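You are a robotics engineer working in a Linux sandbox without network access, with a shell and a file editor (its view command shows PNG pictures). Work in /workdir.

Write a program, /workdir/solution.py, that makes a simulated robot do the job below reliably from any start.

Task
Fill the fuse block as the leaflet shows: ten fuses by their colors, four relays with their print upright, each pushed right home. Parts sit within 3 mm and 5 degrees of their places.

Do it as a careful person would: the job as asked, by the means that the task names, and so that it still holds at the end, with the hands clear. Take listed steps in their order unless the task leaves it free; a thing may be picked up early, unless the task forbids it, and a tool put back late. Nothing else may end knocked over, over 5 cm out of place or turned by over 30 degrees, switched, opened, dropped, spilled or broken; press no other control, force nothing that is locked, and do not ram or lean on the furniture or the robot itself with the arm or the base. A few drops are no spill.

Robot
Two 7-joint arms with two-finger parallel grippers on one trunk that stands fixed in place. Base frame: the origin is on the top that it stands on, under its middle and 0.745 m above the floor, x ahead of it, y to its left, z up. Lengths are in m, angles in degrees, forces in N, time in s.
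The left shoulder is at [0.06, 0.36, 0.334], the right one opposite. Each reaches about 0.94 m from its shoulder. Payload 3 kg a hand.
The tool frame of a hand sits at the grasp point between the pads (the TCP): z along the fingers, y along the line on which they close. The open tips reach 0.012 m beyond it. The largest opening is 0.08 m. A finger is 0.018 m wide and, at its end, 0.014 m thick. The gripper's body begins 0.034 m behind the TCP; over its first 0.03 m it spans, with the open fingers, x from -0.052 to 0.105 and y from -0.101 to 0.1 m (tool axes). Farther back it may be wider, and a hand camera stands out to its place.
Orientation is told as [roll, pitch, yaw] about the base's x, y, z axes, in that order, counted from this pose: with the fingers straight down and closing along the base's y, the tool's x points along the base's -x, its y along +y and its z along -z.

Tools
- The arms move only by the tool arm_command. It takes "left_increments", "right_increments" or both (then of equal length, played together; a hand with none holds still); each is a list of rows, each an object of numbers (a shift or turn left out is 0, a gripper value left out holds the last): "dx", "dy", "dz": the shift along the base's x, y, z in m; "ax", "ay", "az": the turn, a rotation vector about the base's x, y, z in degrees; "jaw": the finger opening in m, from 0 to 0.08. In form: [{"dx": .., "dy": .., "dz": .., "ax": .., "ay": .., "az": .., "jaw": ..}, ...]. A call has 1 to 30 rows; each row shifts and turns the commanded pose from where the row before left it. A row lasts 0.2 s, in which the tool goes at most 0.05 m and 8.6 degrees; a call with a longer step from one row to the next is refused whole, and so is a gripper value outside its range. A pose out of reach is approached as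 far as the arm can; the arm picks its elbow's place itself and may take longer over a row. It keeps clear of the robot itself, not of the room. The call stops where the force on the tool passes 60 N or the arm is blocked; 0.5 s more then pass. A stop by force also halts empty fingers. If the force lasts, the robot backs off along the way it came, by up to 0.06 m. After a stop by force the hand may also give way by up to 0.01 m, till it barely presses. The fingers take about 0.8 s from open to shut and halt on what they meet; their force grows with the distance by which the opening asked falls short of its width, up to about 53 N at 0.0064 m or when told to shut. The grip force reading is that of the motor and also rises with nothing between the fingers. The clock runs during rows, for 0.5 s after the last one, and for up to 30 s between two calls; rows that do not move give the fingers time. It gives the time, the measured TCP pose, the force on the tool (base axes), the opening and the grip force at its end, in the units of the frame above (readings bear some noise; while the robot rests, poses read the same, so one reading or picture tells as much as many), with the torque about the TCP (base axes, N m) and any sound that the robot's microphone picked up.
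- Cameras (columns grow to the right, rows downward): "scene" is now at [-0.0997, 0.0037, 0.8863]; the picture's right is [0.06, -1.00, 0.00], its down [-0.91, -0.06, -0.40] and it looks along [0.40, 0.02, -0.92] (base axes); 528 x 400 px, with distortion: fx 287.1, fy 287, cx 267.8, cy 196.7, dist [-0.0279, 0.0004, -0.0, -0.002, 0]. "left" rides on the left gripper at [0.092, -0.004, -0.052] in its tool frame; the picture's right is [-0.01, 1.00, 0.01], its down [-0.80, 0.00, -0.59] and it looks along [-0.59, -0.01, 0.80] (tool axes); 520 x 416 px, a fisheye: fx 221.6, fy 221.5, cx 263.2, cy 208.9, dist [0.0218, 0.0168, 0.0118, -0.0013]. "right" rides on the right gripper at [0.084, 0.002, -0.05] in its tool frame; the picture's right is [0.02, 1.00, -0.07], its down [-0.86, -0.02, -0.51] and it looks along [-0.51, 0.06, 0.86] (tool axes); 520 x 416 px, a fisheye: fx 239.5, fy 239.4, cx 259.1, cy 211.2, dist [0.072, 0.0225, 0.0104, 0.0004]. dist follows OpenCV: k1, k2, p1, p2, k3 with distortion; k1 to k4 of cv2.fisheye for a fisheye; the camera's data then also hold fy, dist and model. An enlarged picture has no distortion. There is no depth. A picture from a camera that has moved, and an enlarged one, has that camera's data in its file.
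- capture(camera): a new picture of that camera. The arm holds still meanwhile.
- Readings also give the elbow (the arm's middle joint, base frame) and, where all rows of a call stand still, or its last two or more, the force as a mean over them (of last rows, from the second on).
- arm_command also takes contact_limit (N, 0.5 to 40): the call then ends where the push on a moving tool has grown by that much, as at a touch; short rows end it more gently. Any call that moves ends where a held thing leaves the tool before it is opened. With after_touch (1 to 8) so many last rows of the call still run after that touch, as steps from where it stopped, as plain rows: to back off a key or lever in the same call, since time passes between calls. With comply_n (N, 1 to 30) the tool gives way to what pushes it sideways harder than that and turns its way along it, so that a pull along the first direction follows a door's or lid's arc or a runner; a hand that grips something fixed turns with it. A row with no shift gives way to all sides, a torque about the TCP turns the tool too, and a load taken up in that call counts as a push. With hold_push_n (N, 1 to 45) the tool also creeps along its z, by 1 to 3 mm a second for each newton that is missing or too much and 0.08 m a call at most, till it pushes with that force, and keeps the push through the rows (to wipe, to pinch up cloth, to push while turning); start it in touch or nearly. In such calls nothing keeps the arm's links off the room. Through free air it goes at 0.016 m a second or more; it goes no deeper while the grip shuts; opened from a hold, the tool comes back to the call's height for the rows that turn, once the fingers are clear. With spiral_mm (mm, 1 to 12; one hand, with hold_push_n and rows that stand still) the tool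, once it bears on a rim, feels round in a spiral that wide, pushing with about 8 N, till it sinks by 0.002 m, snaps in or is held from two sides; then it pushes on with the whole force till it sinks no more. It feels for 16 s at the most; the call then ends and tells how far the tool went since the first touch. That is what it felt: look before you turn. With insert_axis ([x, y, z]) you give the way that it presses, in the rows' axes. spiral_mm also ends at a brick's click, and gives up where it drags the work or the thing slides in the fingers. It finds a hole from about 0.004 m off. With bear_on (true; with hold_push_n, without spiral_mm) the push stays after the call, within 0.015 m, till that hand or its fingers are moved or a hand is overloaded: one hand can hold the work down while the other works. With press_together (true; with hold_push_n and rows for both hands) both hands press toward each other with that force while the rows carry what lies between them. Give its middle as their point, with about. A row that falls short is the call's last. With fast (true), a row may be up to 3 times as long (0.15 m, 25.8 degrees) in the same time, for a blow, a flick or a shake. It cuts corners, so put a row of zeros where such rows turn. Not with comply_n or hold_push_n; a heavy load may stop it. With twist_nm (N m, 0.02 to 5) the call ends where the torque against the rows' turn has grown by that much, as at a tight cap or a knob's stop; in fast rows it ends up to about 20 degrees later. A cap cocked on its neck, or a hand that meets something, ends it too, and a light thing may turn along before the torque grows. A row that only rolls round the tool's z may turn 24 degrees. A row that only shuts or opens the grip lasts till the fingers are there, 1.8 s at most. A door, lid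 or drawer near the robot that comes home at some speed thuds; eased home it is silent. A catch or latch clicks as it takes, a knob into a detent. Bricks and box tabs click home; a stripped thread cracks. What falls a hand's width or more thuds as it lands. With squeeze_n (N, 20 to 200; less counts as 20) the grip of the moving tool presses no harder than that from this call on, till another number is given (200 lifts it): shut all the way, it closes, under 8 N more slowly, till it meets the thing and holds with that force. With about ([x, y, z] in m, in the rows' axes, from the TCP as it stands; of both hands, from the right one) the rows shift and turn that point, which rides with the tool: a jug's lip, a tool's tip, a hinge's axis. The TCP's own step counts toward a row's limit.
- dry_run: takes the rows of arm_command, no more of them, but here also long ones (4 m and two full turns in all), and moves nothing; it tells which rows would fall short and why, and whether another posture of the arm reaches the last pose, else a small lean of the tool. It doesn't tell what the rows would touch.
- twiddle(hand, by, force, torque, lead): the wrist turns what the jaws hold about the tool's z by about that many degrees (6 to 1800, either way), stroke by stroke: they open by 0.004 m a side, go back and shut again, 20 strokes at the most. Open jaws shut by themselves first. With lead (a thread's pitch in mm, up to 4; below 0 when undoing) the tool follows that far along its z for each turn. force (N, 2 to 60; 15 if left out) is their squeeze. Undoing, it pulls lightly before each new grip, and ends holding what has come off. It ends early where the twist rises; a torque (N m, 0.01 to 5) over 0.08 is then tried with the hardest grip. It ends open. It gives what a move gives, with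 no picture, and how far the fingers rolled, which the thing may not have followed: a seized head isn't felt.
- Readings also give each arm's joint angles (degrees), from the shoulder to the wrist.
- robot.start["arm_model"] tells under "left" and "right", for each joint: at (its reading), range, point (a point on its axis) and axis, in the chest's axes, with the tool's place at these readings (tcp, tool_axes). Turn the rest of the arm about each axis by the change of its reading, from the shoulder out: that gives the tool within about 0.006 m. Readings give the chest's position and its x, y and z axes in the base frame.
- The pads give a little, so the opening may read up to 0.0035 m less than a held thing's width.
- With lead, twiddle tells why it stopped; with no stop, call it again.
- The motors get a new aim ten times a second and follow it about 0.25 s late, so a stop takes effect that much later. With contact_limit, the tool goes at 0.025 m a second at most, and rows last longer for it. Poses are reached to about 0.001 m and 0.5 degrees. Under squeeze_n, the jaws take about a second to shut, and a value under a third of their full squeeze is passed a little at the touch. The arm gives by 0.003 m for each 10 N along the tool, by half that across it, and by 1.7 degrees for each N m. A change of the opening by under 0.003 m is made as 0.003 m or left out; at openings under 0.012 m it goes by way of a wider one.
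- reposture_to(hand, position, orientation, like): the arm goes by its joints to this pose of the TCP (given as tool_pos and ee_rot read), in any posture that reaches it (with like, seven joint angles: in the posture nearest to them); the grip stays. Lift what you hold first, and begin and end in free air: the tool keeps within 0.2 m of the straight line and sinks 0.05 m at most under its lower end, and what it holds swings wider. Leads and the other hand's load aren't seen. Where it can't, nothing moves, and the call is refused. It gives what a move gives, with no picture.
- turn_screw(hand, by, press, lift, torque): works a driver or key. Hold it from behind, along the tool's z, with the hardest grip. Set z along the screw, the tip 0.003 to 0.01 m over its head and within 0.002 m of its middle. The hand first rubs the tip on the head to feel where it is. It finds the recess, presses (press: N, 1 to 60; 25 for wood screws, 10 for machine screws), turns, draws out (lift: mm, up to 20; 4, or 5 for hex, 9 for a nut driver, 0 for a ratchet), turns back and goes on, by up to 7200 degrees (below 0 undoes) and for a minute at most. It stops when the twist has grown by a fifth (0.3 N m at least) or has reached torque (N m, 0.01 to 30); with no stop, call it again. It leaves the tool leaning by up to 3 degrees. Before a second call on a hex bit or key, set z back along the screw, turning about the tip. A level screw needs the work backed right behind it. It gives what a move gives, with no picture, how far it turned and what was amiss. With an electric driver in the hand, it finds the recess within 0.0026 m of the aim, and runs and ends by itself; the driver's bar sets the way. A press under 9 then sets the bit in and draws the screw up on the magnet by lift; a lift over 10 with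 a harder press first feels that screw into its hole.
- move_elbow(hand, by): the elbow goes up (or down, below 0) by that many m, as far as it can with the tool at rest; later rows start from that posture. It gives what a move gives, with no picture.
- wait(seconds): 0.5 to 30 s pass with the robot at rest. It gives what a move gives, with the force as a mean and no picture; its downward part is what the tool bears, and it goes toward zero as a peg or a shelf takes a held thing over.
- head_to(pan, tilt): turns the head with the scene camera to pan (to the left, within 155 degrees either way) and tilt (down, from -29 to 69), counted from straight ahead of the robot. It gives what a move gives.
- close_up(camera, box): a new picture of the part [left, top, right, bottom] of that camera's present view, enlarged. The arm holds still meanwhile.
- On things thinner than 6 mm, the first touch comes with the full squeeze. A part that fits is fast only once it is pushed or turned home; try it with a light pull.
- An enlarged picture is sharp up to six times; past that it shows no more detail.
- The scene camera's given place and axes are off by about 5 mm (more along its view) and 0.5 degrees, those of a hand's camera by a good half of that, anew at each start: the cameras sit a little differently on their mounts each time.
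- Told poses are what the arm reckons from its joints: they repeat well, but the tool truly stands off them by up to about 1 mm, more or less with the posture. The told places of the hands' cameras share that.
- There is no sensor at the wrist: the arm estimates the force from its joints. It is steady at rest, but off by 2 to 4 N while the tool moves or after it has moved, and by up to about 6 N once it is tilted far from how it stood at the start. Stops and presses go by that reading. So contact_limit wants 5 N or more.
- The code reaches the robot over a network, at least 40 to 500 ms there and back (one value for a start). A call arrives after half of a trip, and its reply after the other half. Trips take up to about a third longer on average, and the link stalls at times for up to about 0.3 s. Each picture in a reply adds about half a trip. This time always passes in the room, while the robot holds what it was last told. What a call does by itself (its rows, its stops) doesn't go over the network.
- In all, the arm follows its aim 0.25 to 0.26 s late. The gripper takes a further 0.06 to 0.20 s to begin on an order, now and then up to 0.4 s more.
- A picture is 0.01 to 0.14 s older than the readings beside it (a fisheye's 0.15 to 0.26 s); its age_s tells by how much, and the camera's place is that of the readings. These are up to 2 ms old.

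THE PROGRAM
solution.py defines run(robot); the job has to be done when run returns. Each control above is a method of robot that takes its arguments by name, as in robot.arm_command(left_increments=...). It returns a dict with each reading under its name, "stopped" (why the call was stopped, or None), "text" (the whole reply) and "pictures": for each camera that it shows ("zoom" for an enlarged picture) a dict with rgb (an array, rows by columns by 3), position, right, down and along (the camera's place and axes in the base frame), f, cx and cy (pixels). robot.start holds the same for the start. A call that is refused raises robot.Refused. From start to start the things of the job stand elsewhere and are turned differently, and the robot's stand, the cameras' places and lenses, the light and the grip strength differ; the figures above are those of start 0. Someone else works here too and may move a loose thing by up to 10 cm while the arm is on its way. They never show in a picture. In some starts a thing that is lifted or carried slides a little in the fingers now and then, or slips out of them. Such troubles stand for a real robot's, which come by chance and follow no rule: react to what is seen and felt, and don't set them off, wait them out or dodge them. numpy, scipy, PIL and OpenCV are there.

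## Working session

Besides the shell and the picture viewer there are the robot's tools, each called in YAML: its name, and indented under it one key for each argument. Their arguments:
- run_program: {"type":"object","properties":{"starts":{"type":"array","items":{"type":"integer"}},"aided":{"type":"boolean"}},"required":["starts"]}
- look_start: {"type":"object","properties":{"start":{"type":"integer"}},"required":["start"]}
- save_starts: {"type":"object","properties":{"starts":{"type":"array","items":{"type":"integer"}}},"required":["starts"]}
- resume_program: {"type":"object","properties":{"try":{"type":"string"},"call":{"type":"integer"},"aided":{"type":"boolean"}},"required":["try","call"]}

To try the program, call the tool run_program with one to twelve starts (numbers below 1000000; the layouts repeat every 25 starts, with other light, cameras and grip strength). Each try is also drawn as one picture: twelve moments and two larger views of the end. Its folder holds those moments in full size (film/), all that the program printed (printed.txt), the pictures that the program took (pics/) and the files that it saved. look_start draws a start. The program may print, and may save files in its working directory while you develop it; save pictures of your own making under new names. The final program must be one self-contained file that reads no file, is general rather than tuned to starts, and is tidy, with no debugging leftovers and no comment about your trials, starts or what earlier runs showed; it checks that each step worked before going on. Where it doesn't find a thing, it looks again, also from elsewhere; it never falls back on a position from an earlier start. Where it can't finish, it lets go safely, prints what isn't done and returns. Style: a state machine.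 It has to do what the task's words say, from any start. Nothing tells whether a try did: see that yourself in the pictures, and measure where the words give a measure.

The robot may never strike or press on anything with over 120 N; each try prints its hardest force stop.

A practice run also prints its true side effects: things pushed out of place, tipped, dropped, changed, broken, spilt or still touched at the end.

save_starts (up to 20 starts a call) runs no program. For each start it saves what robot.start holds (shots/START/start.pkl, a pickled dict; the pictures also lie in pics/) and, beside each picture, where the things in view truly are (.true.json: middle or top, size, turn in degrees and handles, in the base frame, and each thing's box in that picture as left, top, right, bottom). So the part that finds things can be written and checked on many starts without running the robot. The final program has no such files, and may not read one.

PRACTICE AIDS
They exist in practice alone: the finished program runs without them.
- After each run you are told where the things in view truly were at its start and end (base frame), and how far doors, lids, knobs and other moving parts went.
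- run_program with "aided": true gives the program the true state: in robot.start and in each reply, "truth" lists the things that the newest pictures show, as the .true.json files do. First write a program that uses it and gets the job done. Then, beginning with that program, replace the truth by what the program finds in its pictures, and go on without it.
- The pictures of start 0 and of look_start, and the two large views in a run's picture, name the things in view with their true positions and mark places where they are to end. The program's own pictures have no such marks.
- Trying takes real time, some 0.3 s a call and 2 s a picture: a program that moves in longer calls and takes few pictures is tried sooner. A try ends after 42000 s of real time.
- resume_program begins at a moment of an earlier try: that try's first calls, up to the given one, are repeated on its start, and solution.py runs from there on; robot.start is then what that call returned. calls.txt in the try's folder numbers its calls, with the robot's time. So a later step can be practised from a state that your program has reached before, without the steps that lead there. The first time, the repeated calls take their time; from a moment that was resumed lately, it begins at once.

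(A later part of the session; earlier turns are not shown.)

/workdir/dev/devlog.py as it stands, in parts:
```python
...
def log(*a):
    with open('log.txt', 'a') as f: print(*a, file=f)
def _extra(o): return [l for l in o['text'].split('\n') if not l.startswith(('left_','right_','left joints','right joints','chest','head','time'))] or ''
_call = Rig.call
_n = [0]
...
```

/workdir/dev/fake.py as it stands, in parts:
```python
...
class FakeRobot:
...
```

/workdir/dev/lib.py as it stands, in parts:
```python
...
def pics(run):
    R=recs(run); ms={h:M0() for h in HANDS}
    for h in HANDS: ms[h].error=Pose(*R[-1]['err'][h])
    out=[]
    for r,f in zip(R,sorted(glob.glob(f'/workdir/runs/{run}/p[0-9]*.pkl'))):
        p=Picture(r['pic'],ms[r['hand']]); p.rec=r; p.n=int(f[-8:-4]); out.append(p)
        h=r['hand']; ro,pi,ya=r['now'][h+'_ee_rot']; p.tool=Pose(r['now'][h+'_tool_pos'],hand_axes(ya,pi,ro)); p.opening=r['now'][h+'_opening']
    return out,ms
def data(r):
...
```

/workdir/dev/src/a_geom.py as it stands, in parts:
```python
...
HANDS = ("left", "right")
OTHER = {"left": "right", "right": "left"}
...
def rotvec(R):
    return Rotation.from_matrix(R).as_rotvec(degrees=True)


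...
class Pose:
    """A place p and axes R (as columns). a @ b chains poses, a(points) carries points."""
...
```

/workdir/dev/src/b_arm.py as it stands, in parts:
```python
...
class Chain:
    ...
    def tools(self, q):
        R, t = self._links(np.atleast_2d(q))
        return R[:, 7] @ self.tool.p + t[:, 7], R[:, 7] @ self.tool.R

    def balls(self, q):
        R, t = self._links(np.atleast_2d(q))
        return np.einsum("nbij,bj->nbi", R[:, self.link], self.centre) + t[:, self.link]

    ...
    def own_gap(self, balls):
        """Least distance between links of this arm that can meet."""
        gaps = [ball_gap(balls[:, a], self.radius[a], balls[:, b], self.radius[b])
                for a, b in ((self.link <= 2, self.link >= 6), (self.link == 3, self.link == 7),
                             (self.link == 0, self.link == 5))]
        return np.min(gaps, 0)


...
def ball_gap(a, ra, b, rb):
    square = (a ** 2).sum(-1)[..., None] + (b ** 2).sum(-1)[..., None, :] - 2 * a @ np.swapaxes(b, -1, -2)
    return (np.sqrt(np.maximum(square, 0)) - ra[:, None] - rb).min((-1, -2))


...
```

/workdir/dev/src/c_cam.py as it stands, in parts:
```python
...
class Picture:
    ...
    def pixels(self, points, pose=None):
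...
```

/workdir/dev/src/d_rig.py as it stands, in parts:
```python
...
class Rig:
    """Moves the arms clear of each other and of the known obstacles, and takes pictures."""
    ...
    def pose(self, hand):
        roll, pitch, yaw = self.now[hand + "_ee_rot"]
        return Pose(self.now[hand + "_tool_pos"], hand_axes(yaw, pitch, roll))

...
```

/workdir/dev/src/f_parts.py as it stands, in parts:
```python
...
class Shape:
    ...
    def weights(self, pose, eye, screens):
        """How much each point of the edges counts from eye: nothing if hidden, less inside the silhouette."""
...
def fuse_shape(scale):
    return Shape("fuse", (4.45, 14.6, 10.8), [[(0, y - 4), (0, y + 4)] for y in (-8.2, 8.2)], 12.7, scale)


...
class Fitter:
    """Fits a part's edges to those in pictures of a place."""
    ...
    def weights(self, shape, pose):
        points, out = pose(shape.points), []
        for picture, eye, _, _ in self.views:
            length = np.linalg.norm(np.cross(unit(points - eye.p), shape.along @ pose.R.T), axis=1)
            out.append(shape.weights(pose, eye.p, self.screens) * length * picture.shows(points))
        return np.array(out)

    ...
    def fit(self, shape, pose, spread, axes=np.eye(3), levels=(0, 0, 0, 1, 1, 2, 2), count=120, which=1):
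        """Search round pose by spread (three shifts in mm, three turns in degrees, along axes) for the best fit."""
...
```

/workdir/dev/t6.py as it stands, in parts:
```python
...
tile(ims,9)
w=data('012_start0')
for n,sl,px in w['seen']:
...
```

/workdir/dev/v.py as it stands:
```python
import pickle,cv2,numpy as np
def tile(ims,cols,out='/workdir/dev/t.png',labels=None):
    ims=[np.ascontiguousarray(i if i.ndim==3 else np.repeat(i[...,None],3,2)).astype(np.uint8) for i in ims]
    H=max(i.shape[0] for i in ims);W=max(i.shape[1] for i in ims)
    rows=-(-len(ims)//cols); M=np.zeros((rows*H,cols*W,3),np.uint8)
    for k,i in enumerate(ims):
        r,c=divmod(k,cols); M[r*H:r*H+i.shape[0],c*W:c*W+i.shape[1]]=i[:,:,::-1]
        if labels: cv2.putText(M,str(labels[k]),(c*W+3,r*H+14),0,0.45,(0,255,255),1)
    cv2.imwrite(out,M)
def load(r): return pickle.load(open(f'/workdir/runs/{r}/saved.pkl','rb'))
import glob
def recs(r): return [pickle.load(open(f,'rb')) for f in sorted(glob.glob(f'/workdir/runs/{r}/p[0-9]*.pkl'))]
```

```bash
cd /workdir
cat >> dev/devlog.py <<'E'
_print = print
def print(*a):
    log('PRINT', *a)
    if str(a[0]).startswith(('Done', 'Not done')): _print(*a)
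E
grep -n -B3 REFUSED runs/014_start7/log.txt | cut -c1-260 | sed 's/reposture_to reposture_to was refused: it found no way there; nothing moved//' | grep -v close_up | head -50
```

```text
34-   #31 55.3 repos l [0.3705, -0.1277, 0.3638] [-4.5, 32.8, -7.2] 0.08 [-0.5, 0.0, -0.7] [41, 17, 8, 91, 22, 93, 41] dq 2 
36:   REFUSED  {'position': [0.292, -0.169, 0.141], 'orientation': [21.004, 21.801, -57.961], 'like': [73.081, 33.177, -2.137, 98.455, -15.089, 74.624, 16.41]}
--
229-   #183 263.8 repos r [0.2997, -0.6207, 0.3604] [0.1, -0.1, 0.1] 0.08 [-0.2, 0.3, -0.1] [-38, -36, -8, 148, -5, 67, -42] dq 1 
230-   #184 265.7 repos l [0.5502, 0.3782, 0.3987] [11.3, 5.4, -41.1] 0.08 [-1.3, 0.5, 0.3] [-1, -14, 3, 125, -12, 66, -35] dq 0 
231-   #185 268.2 repos l [0.5081, -0.0761, 0.3905] [15.9, 2.9, -84.0] 0.08 [-0.2, -0.9, -0.4] [32, 7, 16, 102, -18, 63, -28] dq 1 
232:   REFUSED  {'position': [0.284, -0.385, 0.126], 'orientation': [0.0, -12.0, -126.251], 'like': [49.031, 57.928, 33.811, 70.872, -22.956, 51.755, -45.582]}
--
343-   #267 383.9 repos r [0.2994, -0.6201, 0.3606] [0.2, 0.1, 0.0] 0.08 [-0.7, 0.7, -0.4] [-37, -36, -8, 148, -5, 68, -42] dq 1 
344-   #268 386.3 repos l [0.5402, 0.3539, 0.4216] [3.8, -9.5, -50.1] 0.08 [-1.2, -1.2, 0.5] [-6, -19, 4, 128, 7, 62, -54] dq 1 
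345-   #269 388.0 repos l [0.4682, -0.0903, 0.4626] [7.4, -23.3, -102.8] 0.08 [1.2, 2.6, 2.6] [19, -3, 24, 108, 20, 56, -66] dq 5 
346:   REFUSED  {'position': [0.28, -0.392, 0.127], 'orientation': [0.0, -27.0, -125.587], 'like': [56.201, 51.597, 19.599, 79.344, 12.765, 36.94, -68.155]}
--
423-== CHOOSE relay 1 from the left
424-== PICK relay 1 from the left
425-   #324 465.4 repos l [0.5108, -0.1788, 0.3838] [20.2, -25.2, -88.0] 0.08 [-0.8, -0.9, 1.6] [49, 11, 1, 107, -3, 29, -30] dq 3 
426:   REFUSED  {'position': [0.28, -0.392, 0.127], 'orientation': [0.0, -27.0, -125.587], 'like': [56.201, 51.597, 19.599, 79.344, 12.765, 36.94, -68.155]}
--
785-== CHOOSE relay 1 from the left
786-== PICK relay 1 from the left
787-   #575 828.6 repos l [0.5112, -0.1163, 0.4366] [26.1, -11.2, -68.1] 0.039 [2.1, 0.6, -0.2] [21, 7, 32, 100, -31, 58, 0] dq 3 
788:   REFUSED  {'position': [0.284, -0.385, 0.126], 'orientation': [0.0, -12.0, -126.839], 'like': [48.923, 58.009, 33.98, 70.795, -23.027, 51.924, -46.177]}
--
871-   #632 910.8 repos r [0.2998, -0.6202, 0.3598] [0.1, -0.1, 0.1] 0.08 [-1.5, 0.8, -0.4] [-38, -36, -8, 148, -5, 67, -42] dq 1 
872-   #633 913.4 repos l [0.5161, 0.3402, 0.3843] [4.1, 5.4, -50.3] 0.039 [-0.9, 0.2, 0.6] [-5, -17, 9, 129, -4, 68, -45] dq 0 
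873-   #634 915.8 repos l [0.3937, -0.0926, 0.3722] [0.5, 2.7, -103.4] 0.039 [0.1, 1.6, 1.2] [20, 2, 34, 110, -3, 69, -47] dq 7 
874:   REFUSED  {'position': [0.284, -0.385, 0.126], 'orientation': [0.0, -12.0, -126.839], 'like': [48.923, 58.009, 33.98, 70.795, -23.027, 51.924, -46.177]}
--
970-   #703 1013.0 repos r [0.3, -0.6205, 0.3601] [0.1, 0.0, 0.2] 0.08 [-0.8, 0.2, -1.5] [-37, -36, -8, 148, -5, 67, -42] dq 1 
971-   #704 1014.6 repos l [0.5344, 0.3767, 0.3821] [5.9, 6.0, -45.1] 0.039 [-1.6, 1.8, -0.1] [-14, -15, 13, 127, -5, 67, -44] dq 1 
972-   #705 1016.9 repos l [0.489, -0.0466, 0.3713] [2.0, -0.5, -93.1] 0.039 [0.2, 0.5, 0.6] [10, 5, 34, 106, -4, 66, -46] dq 0 
973:   REFUSED  {'position': [0.284, -0.385, 0.126], 'orientation': [0.0, -12.0, -126.5], 'like': [49.026, 58.046, 33.874, 70.671, -22.987, 51.903, -45.866]}
--
1285-   #935 1376.0 repos r [0.3006, -0.62, 0.3602] [0.0, 0.2, -0.2] 0.08 [-1.6, 0.0, -1.3] [-38, -36, -7, 148, -5, 67, -42] dq 1 
1286-   #936 1377.7 repos l [0.5144, 0.4027, 0.3733] [8.3, 8.6, -42.5] 0.039 [-1.0, 1.5, -0.7] [-8, -17, 6, 131, -10, 66, -40] dq 0 
1287-   #937 1380.0 repos l [0.4999, 0.015, 0.3496] [9.9, 10.4, -88.0] 0.039 [-0.3, 1.1, 1.2] [13, 1, 28, 114, -16, 65, -39] dq 7 
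1288:   REFUSED  {'position': [0.283, -0.385, 0.126], 'orientation': [0.0, -12.0, -126.77], 'like': [49.013, 58.019, 33.94, 70.755, -23.01, 51.914, -46.066]}
--
1393-   #1012 1484.4 repos r [0.2993, -0.6201, 0.3599] [0.0, -0.3, 0.0] 0.08 [-2.3, 0.1, -1.2] [-37, -36, -8, 148, -5, 67, -42] dq 1 
1394-   #1013 1486.8 repos l [0.547, 0.3892, 0.4254] [6.9, -9.6, -36.5] 0.039 [-0.1, 0.8, 1.1] [-9, -20, 4, 129, 3, 58, -41] dq 1 
1395-   #1014 1488.5 repos l [0.536, -0.0363, 0.4698] [6.7, -23.9, -74.2] 0.039 [-0.6, 1.4, 1.8] [13, -3, 24, 109, 12, 51, -41] dq 5 
1396:   REFUSED  {'position': [0.28, -0.392, 0.127], 'orientation': [0.0, -27.0, -125.608], 'like': [56.181, 51.641, 19.61, 79.264, 12.739, 36.993, -68.175]}
--
1499-== INSERT relay 2 from the left
1500-   #1086 1592.6 repos l [0.4528, 0.3182, 0.2995] [-11.1, -31.1, -51.6] 0.0446 [-0.5, -0.3, 2.1] [4, -27, -9, 155, 37, 49, -82] dq 1 
1501-   #1087 1594.6 repos l [0.2997, 0.62, 0.3601] [-0.3, -0.2, -0.1] 0.0446 [-0.2, 0.3, -0.3] [-36, -36, -9, 148, -5, 67, -42] dq 0 
1502:   REFUSED  {'position': [0.353, -0.099, 0.124], 'orientation': [0.0, 0.0, -4.506], 'like': [41.92, -1.003, -0.174, 157.719, -0.0, 23.282, 46.26]}
--
1581-== INSERT relay 3 from the left
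1582-   #1141 1682.8 repos l [0.4528, 0.3195, 0.2989] [-10.9, -30.4, -51.3] 0.0446 [0.1, -1.2, 1.8] [4, -27, -8, 155, 36, 49, -81] dq 1 
```

```bash
cd /workdir/dev; cat > refus.py <<'E'
from fake import *
import re
seen=set(); ok=[]
for r in sys.argv[1:]:
    rig=Rig(FakeRobot('012_start0')); J={h:rig.parked[h] for h in HANDS}
    for l in open(f'../runs/{r}/log.txt'):
        m=re.match(r'\s+#\d+ [\d.]+ (\w+) ([lr]) (\[.*?\]) (\[.*?\]) \S+ \[.*?\] (\[.*?\])',l)
        if m:
            h='left' if m[2]=='l' else 'right'; q=np.array(eval(m[5]),float)
            if m[1]=='repos': ok.append(np.r_[q,abs(q-J[h]).max()])
            J[h]=q
        elif 'REFUSED' in l and 'like' in l:
            d=eval(l[l.index('{'):]); q=np.array(d['like']); h=min(HANDS,key=lambda h:np.linalg.norm(rig.chain[h].tools(q)[0][0]-d['position']))
            key=(h,*np.round(np.array(d['position'])/.03),*np.round(J[h]/60))
            if key in seen: continue
            seen.add(key); ch=rig.chain[h]; Q=np.linspace(J[h],q,21); tips=ch.tools(Q)[0]; B=ch.balls(Q); mate=rig.chain[OTHER[h]]
            print(h[0],J[h].astype(int).tolist(),q.astype(int).tolist(),d['position'],'own %.3f mate %.3f'%(ch.own_gap(B).min(),ball_gap(B,ch.radius,mate.balls(J[OTHER[h]]),mate.radius).min()))
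print(np.percentile(ok,[0,1,99,100],axis=0).round(), ch.low, ch.high)
E
python refus.py 014_start7 014_start0; grep -h -B2 "TROUBLE.*fell short" ../runs/014_start*/log.txt | cut -c1-250
```

```text
l [41, 17, 8, 91, 22, 93, 41] [73, 33, -2, 98, -15, 74, 16] [0.292, -0.169, 0.141] own 0.333 mate 0.051
l [32, 7, 16, 102, -18, 63, -28] [49, 57, 33, 70, -22, 51, -45] [0.284, -0.385, 0.126] own 0.330 mate 0.072
l [19, -3, 24, 108, 20, 56, -66] [56, 51, 19, 79, 12, 36, -68] [0.28, -0.392, 0.127] own 0.331 mate 0.078
l [49, 11, 1, 107, -3, 29, -30] [56, 51, 19, 79, 12, 36, -68] [0.28, -0.392, 0.127] own 0.331 mate 0.078
l [21, 7, 32, 100, -31, 58, 0] [48, 58, 33, 70, -23, 51, -46] [0.284, -0.385, 0.126] own 0.329 mate 0.074
l [20, 2, 34, 110, -3, 69, -47] [48, 58, 33, 70, -23, 51, -46] [0.284, -0.385, 0.126] own 0.329 mate 0.071
r [48, 0, 0, 150, 98, 28, -133] [41, -1, 0, 157, 0, 23, 46] [0.353, -0.099, 0.124] own 0.183 mate 0.299
r [48, 0, 0, 149, 95, 28, -130] [34, -6, 1, 164, 0, 21, 40] [0.349, -0.152, 0.124] own 0.146 mate 0.316
r [70, 20, -23, 127, 14, 34, 97] [48, -1, -3, 152, 102, 30, -138] [0.35, -0.024, 0.16] own 0.204 mate 0.229
r [47, 18, 0, 129, 0, 32, 76] [48, 0, -2, 152, 104, 29, -139] [0.35, -0.02, 0.156] own 0.206 mate 0.241
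r [0, -42, -42, 83, 45, 76, -3] [-16, -61, -66, 67, 59, 79, -9] [-0.32, -0.707, 0.901] own 0.343 mate 0.450
r [43, 7, 29, 147, -8, 26, 79] [48, 0, -3, 152, 103, 31, -139] [0.35, -0.023, 0.159] own 0.205 mate 0.109
r [38, 3, 33, 152, -4, 24, 74] [48, 0, -2, 152, 103, 30, -139] [0.35, -0.023, 0.159] own 0.184 mate 0.132
r [14, 3, 56, 153, -6, 24, 46] [48, -1, -3, 152, 104, 30, -140] [0.349, -0.024, 0.16] own 0.157 mate 0.134
r [56, 1, 14, 154, -1, 24, 42] [48, -1, -3, 152, 103, 30, -139] [0.35, -0.024, 0.161] own 0.194 mate 0.142
l [38, 5, 18, 90, -5, 47, -22] [62, 47, 9, 78, -8, 54, -25] [0.318, -0.328, 0.124] own 0.334 mate 0.074
r [48, 0, 0, 150, 102, 27, -134] [50, 2, 0, 152, 0, 24, 43] [0.33, -0.036, 0.124] own 0.211 mate 0.259
r [49, -1, 1, 150, 100, 23, -130] [44, -2, 0, 159, 0, 22, 37] [0.337, -0.092, 0.124] own 0.175 mate 0.289
l [47, 0, 0, 149, 95, 30, -131] [71, 23, -10, 120, 7, 36, 62] [0.344, -0.149, 0.124] own 0.164 mate 0.167
r [-37, 48, 103, 153, -60, 49, -110] [-52, 67, 94, 170, -80, 70, -153] [0.169, -0.107, 0.125] own 0.049 mate 0.140
[[-118.  -80.  -42.   39.  -69.   13. -188.    6.]
 [ -42.  -58.  -17.   79.  -43.   23. -139.   12.]
 [  79.   37.   75.  169.   98.  103.   76.  118.]
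 [ 129.   59.  119.  171.  111.  163.   97.  196.]] [-164.  -99. -164.    6. -164.  -33. -209.] [164.  99. 164. 174. 164. 179. 119.]
   #696 974.1 arm_c l [0.2368, -0.243, 0.1208] [0.0, 0.0, 179.9] 0.0 [1.0, -0.1, 0.9] [59, 30, 14, 109, -11, 40, -99]  ['stops so far: 1, the hardest at 62 N']
   #697 975.1 arm_c l [0.2756, -0.2179, 0.1207] [0.1, 0.0, 179.9] 0.0 [2.4, -1.3, 2.0] [55, 29, 14, 112, -10, 39, -103]  ['stops so far: 1, the hardest at 62 N']
TROUBLE DRAG the left hand fell short: None
--
   #841 1174.8 arm_c l [0.339, -0.0926, 0.0597] [-0.7, -1.7, -173.5] 0.0342 [0.8, -1.4, 0.3] [49, 26, 7, 129, -5, 26, -112]  ['stops so far: 1, the hardest at 62 N']
   #842 1176.4 arm_c l [0.3388, -0.0928, 0.1067] [-0.7, -2.1, -173.5] 0.0342 [0.8, -0.8, -0.2] [47, 19, 10, 130, -3, 32, -113]  ['stops so far: 1, the hardest at 62 N']
TROUBLE INSERT the left hand fell short: None
--
   #1363 2019.7 arm_c r [0.3541, 0.1809, 0.0163] [-0.1, -0.2, 95.9] 0.0 [1.1, -5.1, 8.2] [60, 40, 1, 110, -1, 28, -33]  ['stops so far: 1, the hardest at 62 N']
   #1364 2021.9 arm_c r [0.3536, 0.1808, 0.1203] [0.0, -0.2, 96.0] 0.0 [1.1, -1.2, -0.3] [59, 28, 2, 113, -1, 38, -33]  ['stops so far: 1, the hardest at 62 N']
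TROUBLE DRAG the right hand fell short: None
--
   #1538 2297.0 arm_c r [0.3232, 0.0201, 0.0742] [0.0, 0.1, 97.1] 0.0 [-10.2, -13.8, 43.5] [52, 16, 2, 144, -2, 19, -40]  ['stops so far: 1, the hardest at 62 N']
   #1539 2297.9 arm_c r [0.3232, 0.0205, 0.0739] [0.2, 0.2, 97.1] 0.0 [0.2, -0.4, 3.7] [52, 16, 2, 143, -2, 20, -40]  ['stops so far: 2, the hardest at 62 N', 'stopped in row 2 (right hand): the force on the tool passed its limit at 60 N (the reading
TROUBLE PRESS the right hand fell short: stopped in row 2 (right hand): the force on the tool passed its limit at 60 N (the readings are from after the stop); the commanded pose is now the measured one
--
   #1585 2352.6 arm_c r [0.3236, 0.0207, 0.0739] [-0.2, -0.1, 96.8] 0.0003 [-6.6, -16.3, 44.9] [52, 16, 2, 144, -2, 19, -39]  ['stops so far: 2, the hardest at 62 N']
   #1586 2353.5 arm_c r [0.3235, 0.0208, 0.074] [0.0, 0.0, 96.8] 0.0 [1.1, -1.9, 4.4] [52, 16, 2, 144, -2, 19, -39]  ['stops so far: 3, the hardest at 62 N', 'stopped in row 2 (right hand): the force on the tool passed its limit at 60 N (the readings
TROUBLE PRESS the right hand fell short: stopped in row 2 (right hand): the force on the tool passed its limit at 60 N (the readings are from after the stop); the commanded pose is now the measured one
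--
CONFIRM 0.69 [0.2 0.3 0. ]
   #380 551.6 arm_c l [0.2204, -0.3835, 0.1208] [0.0, -26.9, -125.7] 0.039 [-1.7, 0.9, 1.5] [33, 64, 54, 86, -40, 36, -35]  ["left hand out of reach, approached as far as the arm can: row 1 (row 1: the arm would meet the robot's body; short by 0.014 
TROUBLE PICK the left hand fell short: None
--
CONFIRM 0.67 [-0.   0.5  0. ]
   #524 754.4 arm_c l [0.2205, -0.3835, 0.1192] [-0.1, -26.8, -126.2] 0.039 [-1.2, 0.7, 3.1] [33, 64, 54, 85, -39, 36, -36]  ["left hand out of reach, approached as far as the arm can: row 1 (row 1: the arm would meet the robot's body; short by 0.012
TROUBLE PICK the left hand fell short: None
--
CONFIRM 0.66 [-0.6  0.1  0. ]
   #868 1274.4 arm_c l [0.2208, -0.3823, 0.1193] [-0.1, -27.1, -125.8] 0.039 [-2.0, 1.3, 2.4] [33, 64, 54, 86, -40, 36, -35]  ["left hand out of reach, approached as far as the arm can: row 1 (row 1: the arm would meet the robot's body; short by 0.01
TROUBLE PICK the left hand fell short: None
--
   #1458 2225.2 arm_c r [0.4303, 0.0355, 0.0174] [0.1, 0.1, -30.3] 0.0266 [-2.1, 1.4, 0.3] [47, 32, 0, 126, 0, 20, 76]  
   #1459 2227.6 arm_c r [0.4299, 0.0349, 0.1238] [0.1, 0.1, -30.3] 0.0 [-1.7, -0.5, -1.7] [47, 18, 0, 129, 0, 32, 76]  ['stopped in row 8 (right hand): the held thing left the tool; the commanded pose is now the measured one']
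TROUBLE PICK the right hand fell short: stopped in row 8 (right hand): the held thing left the tool; the commanded pose is now the measured one
--
   #1714 2600.6 arm_c r [0.3014, -0.0492, 0.0583] [-0.8, -3.1, 86.1] 0.0338 [-2.3, 0.3, -1.4] [48, 12, 3, 157, 2, 6, -36]  
   #1715 2602.2 arm_c r [0.301, -0.0506, 0.1099] [-0.8, -3.1, 86.1] 0.0338 [-0.8, 0.4, -2.0] [47, 1, 4, 159, 3, 16, -37]  
TROUBLE INSERT the right hand fell short: None
--
   #1892 2880.9 arm_c l [0.2909, -0.1963, 0.0602] [0.6, -0.6, -93.6] 0.0338 [-0.3, 0.9, 2.0] [66, 33, 1, 115, -1, 30, -24]  
   #1893 2882.6 arm_c l [0.2904, -0.1959, 0.1052] [0.5, -0.5, -93.1] 0.0338 [-0.1, 1.8, 1.1] [65, 27, 1, 116, -1, 35, -24]  
TROUBLE INSERT the left hand fell short: None
--
   #2406 3703.7 arm_c l [0.2952, -0.1306, 0.0564] [0.0, -2.3, -95.4] 0.034 [0.4, 0.4, 3.4] [63, 27, 0, 128, 2, 22, -33]  
   #2407 3705.3 arm_c l [0.2955, -0.1303, 0.1288] [0.0, -2.3, -95.4] 0.034 [0.6, 0.6, 0.7] [62, 17, 1, 130, 1, 30, -32]  
TROUBLE INSERT the left hand fell short: None
--
   #2533 3897.1 arm_c l [0.2956, -0.132, 0.0705] [0.2, 0.3, -94.5] 0.0 [-5.2, 16.4, 43.4] [53, 26, 9, 127, -10, 27, -23]  
   #2534 3898.5 arm_c l [0.2953, -0.1307, 0.1066] [0.0, 0.2, -94.5] 0.0 [0.3, 0.1, 0.7] [52, 21, 11, 128, -8, 31, -24]  
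TROUBLE PRESS the left hand fell short: None
```

```bash
cd /workdir; python - <<'E'
s=open('dev/devlog.py').read()
s=s.replace("def _extra(o): return [l for l in o['text'].split('\\n') if not l.startswith(('left_','right_','left joints','right joints','chest','head','time'))] or ''","def _extra(o): return ' | '.join(l.replace('; the commanded pose is now the measured one','').replace('the force on the tool changed by as much as was asked','TOUCH').replace('(the readings are from after the stop)','').replace('tool went since the first touch','went') for l in o['text'].split('\\n') if not l.startswith(('left_','right_','left joints','right joints','chest','head','time','stops so far')))")
open('dev/devlog.py','w').write(s)
E
grep -h -B1 "^INSERTED" runs/014_start0/log.txt runs/014_start7/log.txt | grep -v '^--' | sed "s/'stops so far[^']*'//; s/tool went since the first touch//; s/\[[-0-9, ]*\]//" | paste - - | cut -c4-290; sed -n '/#1536 /,/#1540 /p;/#836 /,/#842 /p' runs/014_start0/log.txt | cut -c1-330
```

```text
#630 852.9 arm_c l [0.3241, 0.0196, 0.0603] [0.5, -0.3, 7.9] 0.0273 [2.2, -0.9, 1.3]   ['the left : [0.0004, 0.0003, -0.0095]', 'heard: snap', , 'stopped in row 1 (left hand): the force on the tool passed its limit at 62 N (the readings are from after the stop); the commanded pose is no
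#687 947.5 arm_c l [0.3309, -0.0358, 0.0586] [1.7, -0.3, -173.1] 0.0273 [1.1, -1.0, 1.3]   ['the left : [-0.0002, 0.0004, -0.0084]', 'heard: snap', , 'stopped in row 1 (left hand): it sank and bears again, or is held from two sides; the commanded pose is now the measured one']	INSERTED 
#840 1173.3 arm_c l [0.3391, -0.0927, 0.0597] [-0.7, -1.7, -173.4] 0.0273 [-11.1, 15.0, 45.4]   ['heard: snap', ]	INSERTED True [ 1.1 -0.1 -1.5]
#989 1381.3 arm_c l [0.3442, -0.1488, 0.062] [0.0, 0.0, -82.8] 0.0273 [1.5, 0.3, 2.2]   ['the left : [-0.0005, 0.0001, -0.0104]', 'heard: snap', , 'stopped in row 1 (left hand): it sank and bears again, or is held from two sides; the commanded pose is now the measured one']	INSERTED Tru
#1054 1487.4 arm_c l [0.2659, 0.0057, 0.06] [0.8, -1.3, -84.0] 0.0284 [3.3, -0.1, 0.9]   ['the left : [-0.0004, -0.0013, -0.0098]', 'heard: snap', , 'stopped in row 1 (left hand): it sank and bears again, or is held from two sides; the commanded pose is now the measured one']	INSERTED T
#1116 1585.4 arm_c r [0.274, -0.0615, 0.0576] [-1.2, -2.4, 96.3] 0.0284 [1.1, -0.4, 1.8]   ['the right : [-0.0014, 0.0015, -0.0128]', 'heard: snap', , 'stopped in row 1 (right hand): it sank and bears again, or is held from two sides; the commanded pose is now the measured one']	INSERTE
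#1177 1686.0 arm_c l [0.2854, -0.1487, 0.0589] [-0.8, -2.3, -83.9] 0.0284 [1.5, 0.5, 2.6]   ['the left : [0.0005, -0.0007, -0.0097]', 'heard: snap', , 'stopped in row 1 (left hand): it sank and bears again, or is held from two sides; the commanded pose is now the measured one']	INSERTED
#1228 1774.5 arm_c l [0.2721, -0.0382, 0.0609] [-0.6, -2.4, -83.5] 0.0284 [1.5, -0.4, 2.0]   ['the left : [0.0006, -0.0021, -0.0125]', 'heard: snap', , 'stopped in row 1 (left hand): it sank and bears again, or is held from two sides; the commanded pose is now the measured one']	INSERTE
#1244 1802.7 arm_c l [0.2801, -0.1048, 0.055] [-0.4, 10.7, -83.0] 0.0284 [1.6, -0.4, 1.8]   ['the left : [0.0007, -0.0013, -0.0099]', 'heard: snap', , 'stopped in row 1 (left hand): it sank and bears again, or is held from two sides; the commanded pose is now the measured one']	INSERTED
#1277 1861.2 arm_c l [0.2639, 0.0281, 0.0588] [-0.6, -2.0, -83.6] 0.0284 [2.6, -0.1, 1.5]   ['the left : [0.0005, -0.0019, -0.0126]', 'heard: snap', , 'stopped in row 1 (left hand): it sank and bears again, or is held from two sides; the commanded pose is now the measured one']	INSERTED
#1336 1967.3 arm_c l [0.2816, -0.1248, 0.0602] [0.7, -3.3, -83.6] 0.0284 [1.4, -1.1, 1.0]   ['the left : [-0.0006, -0.0006, -0.0091]', 'heard: snap', , 'stopped in row 1 (left hand): it sank and bears again, or is held from two sides; the commanded pose is now the measured one']	INSERTE
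#1355 2002.6 arm_c r [0.277, -0.0825, 0.054] [0.4, -1.8, 97.2] 0.0284 [1.6, 1.0, 0.7]   ['the right : [-0.0004, 0.0031, -0.0125]', 'heard: snap', , 'stopped in row 1 (right hand): it sank and bears again, or is held from two sides; the commanded pose is now the measured one']	INSERTED T
#1484 2208.2 arm_c l [0.2693, -0.0163, 0.0605] [-0.5, -1.9, -83.2] 0.0284 [2.7, -1.5, 1.3]   ['the left : [0.0005, -0.0008, -0.0101]', 'heard: snap', , 'stopped in row 1 (left hand): it sank and bears again, or is held from two sides; the commanded pose is now the measured one']	INSERTE
#1516 2263.4 arm_c l [0.2885, -0.1717, 0.0611] [-1.4, -0.5, -84.4] 0.0284 [2.0, -2.3, 2.0]   ['the left : [0.0004, -0.0022, -0.0126]', 'heard: snap', , 'stopped in row 1 (left hand): it sank and bears again, or is held from two sides; the commanded pose is now the measured one']	INSERTE
#1118 1648.8 arm_c l [0.3533, -0.0987, 0.0596] [-0.5, -0.7, -94.2] 0.0259 [0.5, 0.3, 2.6]   ['the left : [0.0002, -0.0001, -0.0081]', 'heard: snap', 'stopped in row 1 (left hand): it sank and bears again, or is held from two sides; the commanded pose is now the measured one']	INSERTED T
#1173 1737.3 arm_c l [0.3491, -0.1512, 0.0597] [0.0, -0.4, -94.0] 0.0258 [-0.9, 0.8, 2.4]   ['the left : [-0.0001, -0.0003, -0.0081]', 'heard: snap', 'stopped in row 1 (left hand): it sank and bears again, or is held from two sides; the commanded pose is now the measured one']	INSERTED 
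#1573 2390.6 arm_c l [0.3451, -0.2029, 0.0668] [0.0, -7.3, 86.0] 0.0257 [0.0, 1.8, 2.6]   ['the left : [0.0004, 0.0014, -0.0075]', 'heard: snap', 'stopped in row 1 (left hand): it sank and bears again, or is held from two sides; the commanded pose is now the measured one']	INSERTED True
#1713 2598.9 arm_c r [0.3015, -0.0492, 0.0583] [-0.8, -3.1, 86.2] 0.0268 [-9.4, -7.2, 45.0]   ['heard: snap']	INSERTED True [-3.7  0.   2. ]
#1857 2819.2 arm_c l [0.2971, -0.1114, 0.0624] [-0.2, 1.5, -94.0] 0.0268 [-0.9, 2.0, 4.2]   ['the left : [-0.0006, -0.0016, -0.012]', 'heard: snap', 'stopped in row 1 (left hand): it sank and bears again, or is held from two sides; the commanded pose is now the measured one']	INSERTED T
#1891 2879.3 arm_c l [0.2909, -0.1963, 0.0601] [0.6, -0.5, -93.5] 0.0268 [-8.8, 22.3, 44.3]   ['heard: snap']	INSERTED True [-3.6  1.   2.5]
#2315 3549.3 arm_c l [0.2939, -0.1518, 0.0553] [-0.3, -1.6, -94.9] 0.027 [-1.6, 2.6, 3.2]   ['the left : [-0.0008, -0.0021, -0.0118]', 'heard: snap', 'stopped in row 1 (left hand): it sank and bears again, or is held from two sides; the commanded pose is now the measured one']	INSERTED 
#2373 3650.0 arm_c l [0.3032, -0.0264, 0.0599] [0.6, -3.2, -93.9] 0.0268 [0.9, -1.1, -0.8]   ['the left : [-0.0004, -0.001, -0.0113]', 'heard: snap', 'stopped in row 1 (left hand): it sank and bears again, or is held from two sides; the commanded pose is now the measured one']	INSERTED 
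#2389 3677.0 arm_c l [0.2923, -0.1724, 0.0558] [-0.2, -1.2, -94.6] 0.027 [0.3, 1.1, 2.2]   ['the left : [-0.0005, -0.0012, -0.0096]', 'heard: snap', 'stopped in row 1 (left hand): it sank and bears again, or is held from two sides; the commanded pose is now the measured one']	INSERTED T
#2405 3701.8 arm_c l [0.2952, -0.1306, 0.0565] [0.0, -2.3, -95.4] 0.027 [2.0, -5.0, -5.9]   ['the left : [-0.0003, -0.0019, -0.0118]', 'heard: snap', 'stopped in row 1 (left hand): it sank and bears again, or is held from two sides; the commanded pose is now the measured one']	INSERTED 
#2490 3817.9 arm_c r [0.3003, -0.0686, 0.0549] [0.5, -2.4, 85.9] 0.027 [-1.5, 0.3, -0.2]   ['the right : [0.0005, 0.003, -0.0119]', 'heard: snap', 'stopped in row 1 (right hand): it sank and bears again, or is held from two sides; the commanded pose is now the measured one']	INSERTED Tr
#2509 3854.3 arm_c l [0.2897, -0.213, 0.0549] [-0.2, -2.1, -94.4] 0.027 [-0.2, 1.0, 5.5]   ['the left : [-0.0001, -0.0035, -0.0119]', 'heard: snap', 'stopped in row 1 (left hand): it sank and bears again, or is held from two sides; the commanded pose is now the measured one']	INSERTED T
   #836 1164.7 arm_c l [0.3385, -0.0923, 0.1001] [0.1, -1.3, -173.3] 0.0273 [1.4, -0.4, 1.2] [50, 20, 7, 130, -2, 29, -113]  ['stops so far: 1, the hardest at 62 N']
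   #837 close_up left [186, 185, 358, 349]
  GRIP 0.58 [ 0.3 -0.5 -0.8] [0.3 0.5 0.2] 
  GRIP 0.59 [ 0.2 -0.4 -0.6] [ 0.1  0.1 -0.2] *
  GRIP 0.58 [-0.1 -0.4 -0.3] [ 0.2 -0.3 -0.6] 
   #838 1167.0 arm_c l [0.3384, -0.0933, 0.072] [0.1, -1.2, -173.3] 0.0273 [1.7, 0.5, 1.3] [50, 24, 7, 130, -4, 26, -112]  ['stops so far: 1, the hardest at 62 N']
   #839 1170.3 arm_c l [0.3392, -0.0926, 0.0623] [-0.6, -1.9, -173.4] 0.0273 [0.3, -1.2, 1.6] [49, 25, 7, 129, -4, 26, -112]  ['the left tool went since the first touch: [0.0007, 0.0003, -0.0069]', 'stops so far: 1, the hardest at 62 N', 'stopped in row 1 (left hand): it sank and bears again, or is held from two sides; the comma
   #840 1173.3 arm_c l [0.3391, -0.0927, 0.0597] [-0.7, -1.7, -173.4] 0.0273 [-11.1, 15.0, 45.4] [49, 26, 7, 129, -5, 26, -112]  ['heard: snap', 'stops so far: 1, the hardest at 62 N']
INSERTED True [ 1.1 -0.1 -1.5]
   #841 1174.8 arm_c l [0.339, -0.0926, 0.0597] [-0.7, -1.7, -173.5] 0.0342 [0.8, -1.4, 0.3] [49, 26, 7, 129, -5, 26, -112]  ['stops so far: 1, the hardest at 62 N']
   #842 1176.4 arm_c l [0.3388, -0.0928, 0.1067] [-0.7, -2.1, -173.5] 0.0342 [0.8, -0.8, -0.2] [47, 19, 10, 130, -3, 32, -113]  ['stops so far: 1, the hardest at 62 N']
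   #1536 2290.8 arm_c r [0.323, 0.02, 0.1182] [0.1, 0.2, 97.1] 0.0 [-0.5, 0.8, 0.2] [52, 9, 2, 144, 0, 26, -41]  ['stops so far: 1, the hardest at 62 N']
   #1537 2294.1 arm_c r [0.3232, 0.0201, 0.0744] [0.1, 0.2, 97.1] 0.0 [-0.6, 0.2, 1.7] [52, 16, 2, 144, -1, 20, -40]  ['stops so far: 1, the hardest at 62 N', "stopped in row 12 (right hand): the force on the tool changed by as much as was asked; the commanded pose now lies on the row's line, as far along as the tool got"]
   #1538 2297.0 arm_c r [0.3232, 0.0201, 0.0742] [0.0, 0.1, 97.1] 0.0 [-10.2, -13.8, 43.5] [52, 16, 2, 144, -2, 19, -40]  ['stops so far: 1, the hardest at 62 N']
   #1539 2297.9 arm_c r [0.3232, 0.0205, 0.0739] [0.2, 0.2, 97.1] 0.0 [0.2, -0.4, 3.7] [52, 16, 2, 143, -2, 20, -40]  ['stops so far: 2, the hardest at 62 N', 'stopped in row 2 (right hand): the force on the tool passed its limit at 60 N (the readings are from after the stop); the commanded pose is now the measured one']
TROUBLE PRESS the right hand fell short: stopped in row 2 (right hand): the force on the tool passed its limit at 60 N (the readings are from after the stop); the commanded pose is now the measured one
== RECOVER relay 1 from the left
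   #1540 2298.7 arm_c l [0.2998, 0.6198, 0.3593] [0.1, 0.1, 0.0] 0.0354 [1.9, -0.9, 0.2] [-37, -36, -8, 148, -5, 67, -42]  ['stops so far: 2, the hardest at 62 N']
```

```bash
cd /workdir; sed -n '/#1343 /,/#1355 /p' runs/014_start0/log.txt | sed "s/\['stops so far[^']*'\]//" | cut -c1-150; grep -h '\*$\|^==' runs/014_start0/log.txt | grep -B1 GRIP | grep -v '^--' | paste - - | sed 's/from the left//' | tail -32;  grep -h "^SEAT " runs/014_start0/log.txt | tail -14
```

```text
   #1343 1982.4 arm_c r [0.2352, 0.1192, 0.1242] [0.0, -0.1, 102.1] 0.0415 [0.8, -1.0, 0.5] [58, 14, 10, 135, -5, 30, -28]  
   #1344 close_up right [153, 111, 340, 299]
CONFIRM 0.77 [0.  2.4 0. ]
   #1345 1983.7 arm_c r [0.2354, 0.1215, 0.0771] [0.0, -0.1, 102.1] 0.0415 [0.3, -0.7, 1.0] [59, 21, 9, 134, -8, 24, -26]  
   #1346 1986.7 arm_c r [0.2359, 0.1215, 0.0315] [0.1, 0.0, 101.7] 0.0415 [1.6, -1.4, 0.9] [60, 28, 7, 132, -10, 19, -24]  
   #1347 1988.0 arm_c r [0.2359, 0.1215, 0.0316] [0.1, 0.0, 101.7] 0.0284 [1.6, -1.3, 1.1] [60, 28, 7, 132, -10, 19, -24]  
   #1348 1990.0 arm_c r [0.2354, 0.1211, 0.1244] [0.1, 0.0, 101.7] 0.0284 [2.0, 0.2, -0.3] [57, 14, 12, 135, -5, 30, -27]  
   #1349 close_up right [148, 197, 353, 390]
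  GRIP 0.76 [-2.6  0.6 -0.2] [ 0.2  2.8 -0.1] 
  GRIP 0.76 [-2.6  0.6 -0.2] [0.4 2.8 0.2] *
  GRIP 0.76 [-2.7  0.6 -0.1] [ 0.3  2.7 -0.2] 
== INSERT fuse 6 from the left
   #1350 1992.3 repos r [0.2776, -0.0862, 0.1248] [0.3, -2.5, 97.0] 0.0284 [0.7, 0.1, 0.0] [83, -8, -36, 166, -9, 19, -40] dq 2 
   #1351 1993.1 arm_c r [0.2777, -0.0859, 0.1248] [0.3, -2.5, 97.0] 0.0284 [0.8, 0.1, 0.0] [83, -8, -36, 166, -9, 19, -40]  
   #1352 1994.0 arm_c r [0.2776, -0.0854, 0.0978] [0.4, -3.0, 97.0] 0.0284 [1.4, -0.1, 0.7] [90, -1, -38, 165, 6, 13, -51]  
   #1353 close_up right [150, 202, 353, 392]
  GRIP 0.73 [-0.2 -0.   0.2] [ 0.1 -0.2  0.5] 
  GRIP 0.73 [-0.2 -0.   0.2] [ 0.1 -0.3  0.4] *
  GRIP 0.73 [-0.2 -0.   0.2] [ 0.2 -0.2  0.3] 
   #1354 1996.2 arm_c r [0.2778, -0.0857, 0.0702] [0.5, -2.5, 97.5] 0.0284 [1.2, -0.8, 0.7] [87, 7, -29, 163, 32, 10, -70]  
   #1355 2002.6 arm_c r [0.277, -0.0825, 0.054] [0.4, -1.8, 97.2] 0.0284 [1.6, 1.0, 0.7] [83, 11, -22, 161, 40, 9, -75]  ['the right tool went since t
== PICK fuse 2 	  GRIP 0.71 [-0.2  0.3 -1.1] [ 0.3  0.5 -0.3] *
== HAND_OVER fuse 2 	  GRIP 0.64 [ 1.8  0.1 -0.9] [0.7 0.3 1. ] *
== INSERT fuse 2 	  GRIP 0.72 [-1.2 -0.1  1. ] [-0.7  2.7 -0.6] *
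== PICK fuse 5 	  GRIP 0.65 [-0.4  1.   0.1] [-0.4  1.4 -0.4] *
== PICK fuse 5 	  GRIP 0.45 [-0.9 -0.8 -0.6] [0.5 0.5 1.1] *
== HAND_OVER fuse 5 	  GRIP 0.53 [-1.2 -0.1  0.7] [0.4 1.9 0.7] *
== INSERT fuse 5 	  GRIP 0.79 [-2.6  1.1  2. ] [-1.2  2.2 -0.7] *
== PICK fuse 9 	  GRIP 0.73 [-3.   0.8  1.4] [ 0.4 -0.5  0.5] *
== PICK fuse 9 	  GRIP 0.64 [-0.   0.5 -0.4] [-0.1  0.5  0.2] *
== HAND_OVER fuse 9 	  GRIP 0.62 [ 1.8 -0.2 -1.8] [0.8 0.6 0.8] *
== INSERT fuse 9 	  GRIP 0.71 [-0.5 -0.2 -0.4] [-0.5  3.4 -0.2] *
== PICK fuse 4 	  GRIP 0.53 [-0.3  0.6 -0.9] [-0.4 -0.6  0.3] *
== HAND_OVER fuse 4 	  GRIP 0.56 [ 2.8 -0.9  0.6] [1.1 3.3 0.3] *
== INSERT fuse 4 	  GRIP 0.66 [-1.6 -0.1  1.4] [-0.2  3.4 -0.2] *
== PICK fuse 7 	  GRIP 0.59 [-1.3  0.  -0.1] [-0.   1.9  0.3] *
== INSERT fuse 7 	  GRIP 0.68 [ 0.4 -0.2 -0.4] [ 0.1  1.5 -0.4] *
== PICK fuse 1 	  GRIP 0.60 [-1.   0.8 -0.3] [-0.  1.  0.] *
== HAND_OVER fuse 1 	  GRIP 0.62 [ 0.3 -0.6 -0.4] [ 0.4 -0.5  1.2] *
== INSERT fuse 1 	  GRIP 0.70 [-1.7  0.1  2.6] [-0.6  2.7 -0.2] *
== PICK fuse 8 	  GRIP 0.75 [-1.4  0.7 -0.5] [0.6 0.2 0.5] *
== PICK fuse 8 	  GRIP 0.60 [-0.8  0.7 -0.5] [0.1 0.7 0.4] *
== HAND_OVER fuse 8 	  GRIP 0.60 [ 0.4 -1.  -0.5] [ 0.4 -0.1  0.4] *
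== INSERT fuse 8 	  GRIP 0.71 [-2.1  0.   3. ] [-0.1  2.9 -0.4] *
== PICK fuse 6 	  GRIP 0.76 [-2.6  0.6 -0.2] [0.4 2.8 0.2] *
== INSERT fuse 6 	  GRIP 0.73 [-0.2 -0.   0.2] [ 0.1 -0.3  0.4] *
== PICK fuse 3 	  GRIP 0.65 [-0.4  0.8 -0.7] [ 0.5  0.9 -0.4] *
== PICK fuse 3 	  GRIP 0.65 [-3.6  0.3  5.6] [-0.3 23.   0.6] *
== HAND_OVER fuse 3 	  GRIP 0.55 [ 5.  -0.6 -8.3] [  0.6 -22.8   0.1] *
== INSERT fuse 3 	  GRIP 0.68 [-1.2 -0.3  1. ] [-0.4  2.7  0. ] *
== PICK fuse 10 	  GRIP 0.59 [-0.9  0.5 -0.4] [0.1 0.3 0.2] *
== HAND_OVER fuse 10 	  GRIP 0.53 [ 4.8 -0.7 -0.5] [1.  2.4 1.2] *
== INSERT fuse 10 	  GRIP 0.66 [-0.7  0.   0.3] [-1.1  2.1 -1. ] *
SEAT relay 1 from the left 0.65 [-0.1  0.3  1.2]
SEAT relay 2 from the left 0.81 [0.1 0.8 1.2]
SEAT fuse 2 from the left 0.74 [0.2 0.3 1.2]
SEAT fuse 5 from the left 0.72 [0.5 0.5 0.7]
SEAT fuse 4 from the left 0.70 [0.5 0.5 0.9]
SEAT fuse 1 from the left 0.72 [0.4 0.3 0.9]
SEAT fuse 3 from the left 0.71 [0.5 0.4 1. ]
SEAT relay 3 from the left 0.62 [0.8 0.4 1.5]
SEAT relay 4 from the left 0.60 [-0.   0.7  1.1]
SEAT fuse 9 from the left 0.67 [0.1 0.7 1.4]
SEAT fuse 7 from the left 0.60 [0.5 0.9 1.4]
SEAT fuse 8 from the left 0.66 [-0.6  0.7  1.4]
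SEAT fuse 6 from the left 0.59 [0.5 0.3 1.2]
SEAT fuse 10 from the left 0.67 [0.7 1.  1.2]
```

```bash
cd /workdir/dev; grep -h "^CAL" ../runs/014_start*/log.txt; grep "^STUDY" ../runs/014_start0/log.txt | head -14 | cut -c1-100; python -c "
from lib import *
c=data('012_start0')['recal']; print(c[0],c[2],[(c[3][h][0],rotvec(c[3][h][1])) for h in HANDS])"
cat > t17.py <<'E'
from lib import *
P,ms=pics('014_start0'); P={p.n:p for p in P}; sh=fuse_shape(1.0); ims=[]
def lines(p,sh,pose,col):
    im=cv2.resize(p.rgb,None,fx=1.5,fy=1.5)
    for u,wt in zip(p.pixels(pose(sh.points)),sh.weights(pose,p.pose.p,[])):
        if wt>0: cv2.circle(im,tuple(int(round(v*1.5+.25)) for v in u),2,col,-1)
    return im[170:620,130:650]
p=P[1349]; g=p.tool@Pose([0,0,10.8e-3-14e-3+12.3e-3],np.diag([-1,1,-1]))
ims=[lines(p,sh,g,(0,255,255))]
f=Fitter([p],g.p,0.05); q=f.fit(sh,g,(2,.5,2,.4,5,.4),p.tool.R); ims.append(lines(p,sh,q,(0,255,0))); ims.append(cv2.resize(P[1344].rgb[150:370,150:370],(450,450)))
tile(ims,3)
E
python t17.py
```

```text
CAL 5 [ 0.2751 -0.0713  0.0349] -0.005966365276203665 1.014379155893557 0.00013489717772045452 [(array([-0., -0., -0.]), array([ 0.,  0., -0.])), (array([-0.003 ,  0.0005,  0.0003]), array([-0.2 , -0.22, -0.16]))]
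CAL 5 [ 0.2753 -0.0714  0.0354] -0.005375136581343823 1.0106374585534186 0.00023744441718020465 [(array([0.0019, 0.0008, 0.0026]), array([-0.01, -0.36, -0.13])), (array([-0.0031,  0.0006,  0.001 ]), array([-0.17, -0.21, -0.08]))]
CAL 5 [ 0.2965 -0.1208  0.0371] -0.0011233231729622858 0.9482004692575509 0.00015477430926225935 [(array([-0., -0.,  0.]), array([-0., -0.,  0.])), (array([-0.0019,  0.0001,  0.0047]), array([-0.01, -0.19,  0.06]))]
CAL 5 [ 0.296  -0.1209  0.0376] -0.0006614523536803349 0.9495769897958135 0.00016502639222348275 [(array([ 0.0023,  0.0002, -0.0014]), array([0.24, 0.03, 0.2 ])), (array([-0.0016,  0.0001,  0.0039]), array([ 0.04, -0.26,  0.24]))]
STUDY fuse [0.2742 0.5487 0.0259] [-0.09  0.26  0.96] score 0.25 hue 77 sat 0.04 False 3
STUDY fuse [ 0.3207  0.2925 -0.0011] [0.34 0.94 0.  ] score 0.58 hue 15 sat 0.53 False 3
STUDY fuse [ 0.2258  0.262  -0.0019] [1. 0. 0.] score 0.67 hue 50 sat 0.62 False 3
STUDY fuse [0.2767 0.2317 0.0003] [-0.99 -0.16  0.  ] score 0.55 hue 14 sat 0.61 False 3
STUDY fuse [ 0.1752  0.2047 -0.002 ] [-1.   -0.05  0.  ] score 0.66 hue 50 sat 0.61 False 3
STUDY fuse [ 0.3531  0.1554 -0.001 ] [0.99 0.1  0.  ] score 0.58 hue -144 sat 0.60 False 3
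STUDY fuse [0.2985 0.1529 0.0232] [0. 0. 1.] score 0.63 hue 122 sat 0.46 False 3
STUDY fuse [ 0.1395  0.1325 -0.0007] [-0.32  0.95 -0.  ] score 0.64 hue 48 sat 0.64 False 3
STUDY fuse [ 0.3519  0.1233 -0.001 ] [0.2  0.98 0.  ] score 0.61 hue -143 sat 0.60 False 3
STUDY fuse [0.2355 0.1202 0.0246] [0. 0. 1.] score 0.62 hue -3 sat 0.59 False 3
STUDY fuse [ 0.199   0.0589 -0.0015] [-0.95 -0.31  0.  ] score 0.55 hue 124 sat 0.44 False 3
STUDY relay [ 0.2786 -0.2178  0.0085] [ 0.86 -0.5   0.  ] score 0.63 hue 21 sat 0.36 True 3
STUDY relay [ 0.47   -0.246   0.0073] [0.91 0.41 0.  ] score 0.43 hue 60 sat 0.03 False 3
STUDY relay [ 0.3905 -0.252   0.0084] [ 0.94 -0.34  0.  ] score 0.60 hue -142 sat 0.52 False 3
[ 0.2755 -0.0712  0.0352] 1.0008854036791972 [(array([0.0019, 0.0011, 0.0053]), array([ 0.0841, -0.2301,  0.0231])), (array([-0.0042, -0.0003,  0.0032]), array([-0.2965,  0.0195, -0.2177]))]
```

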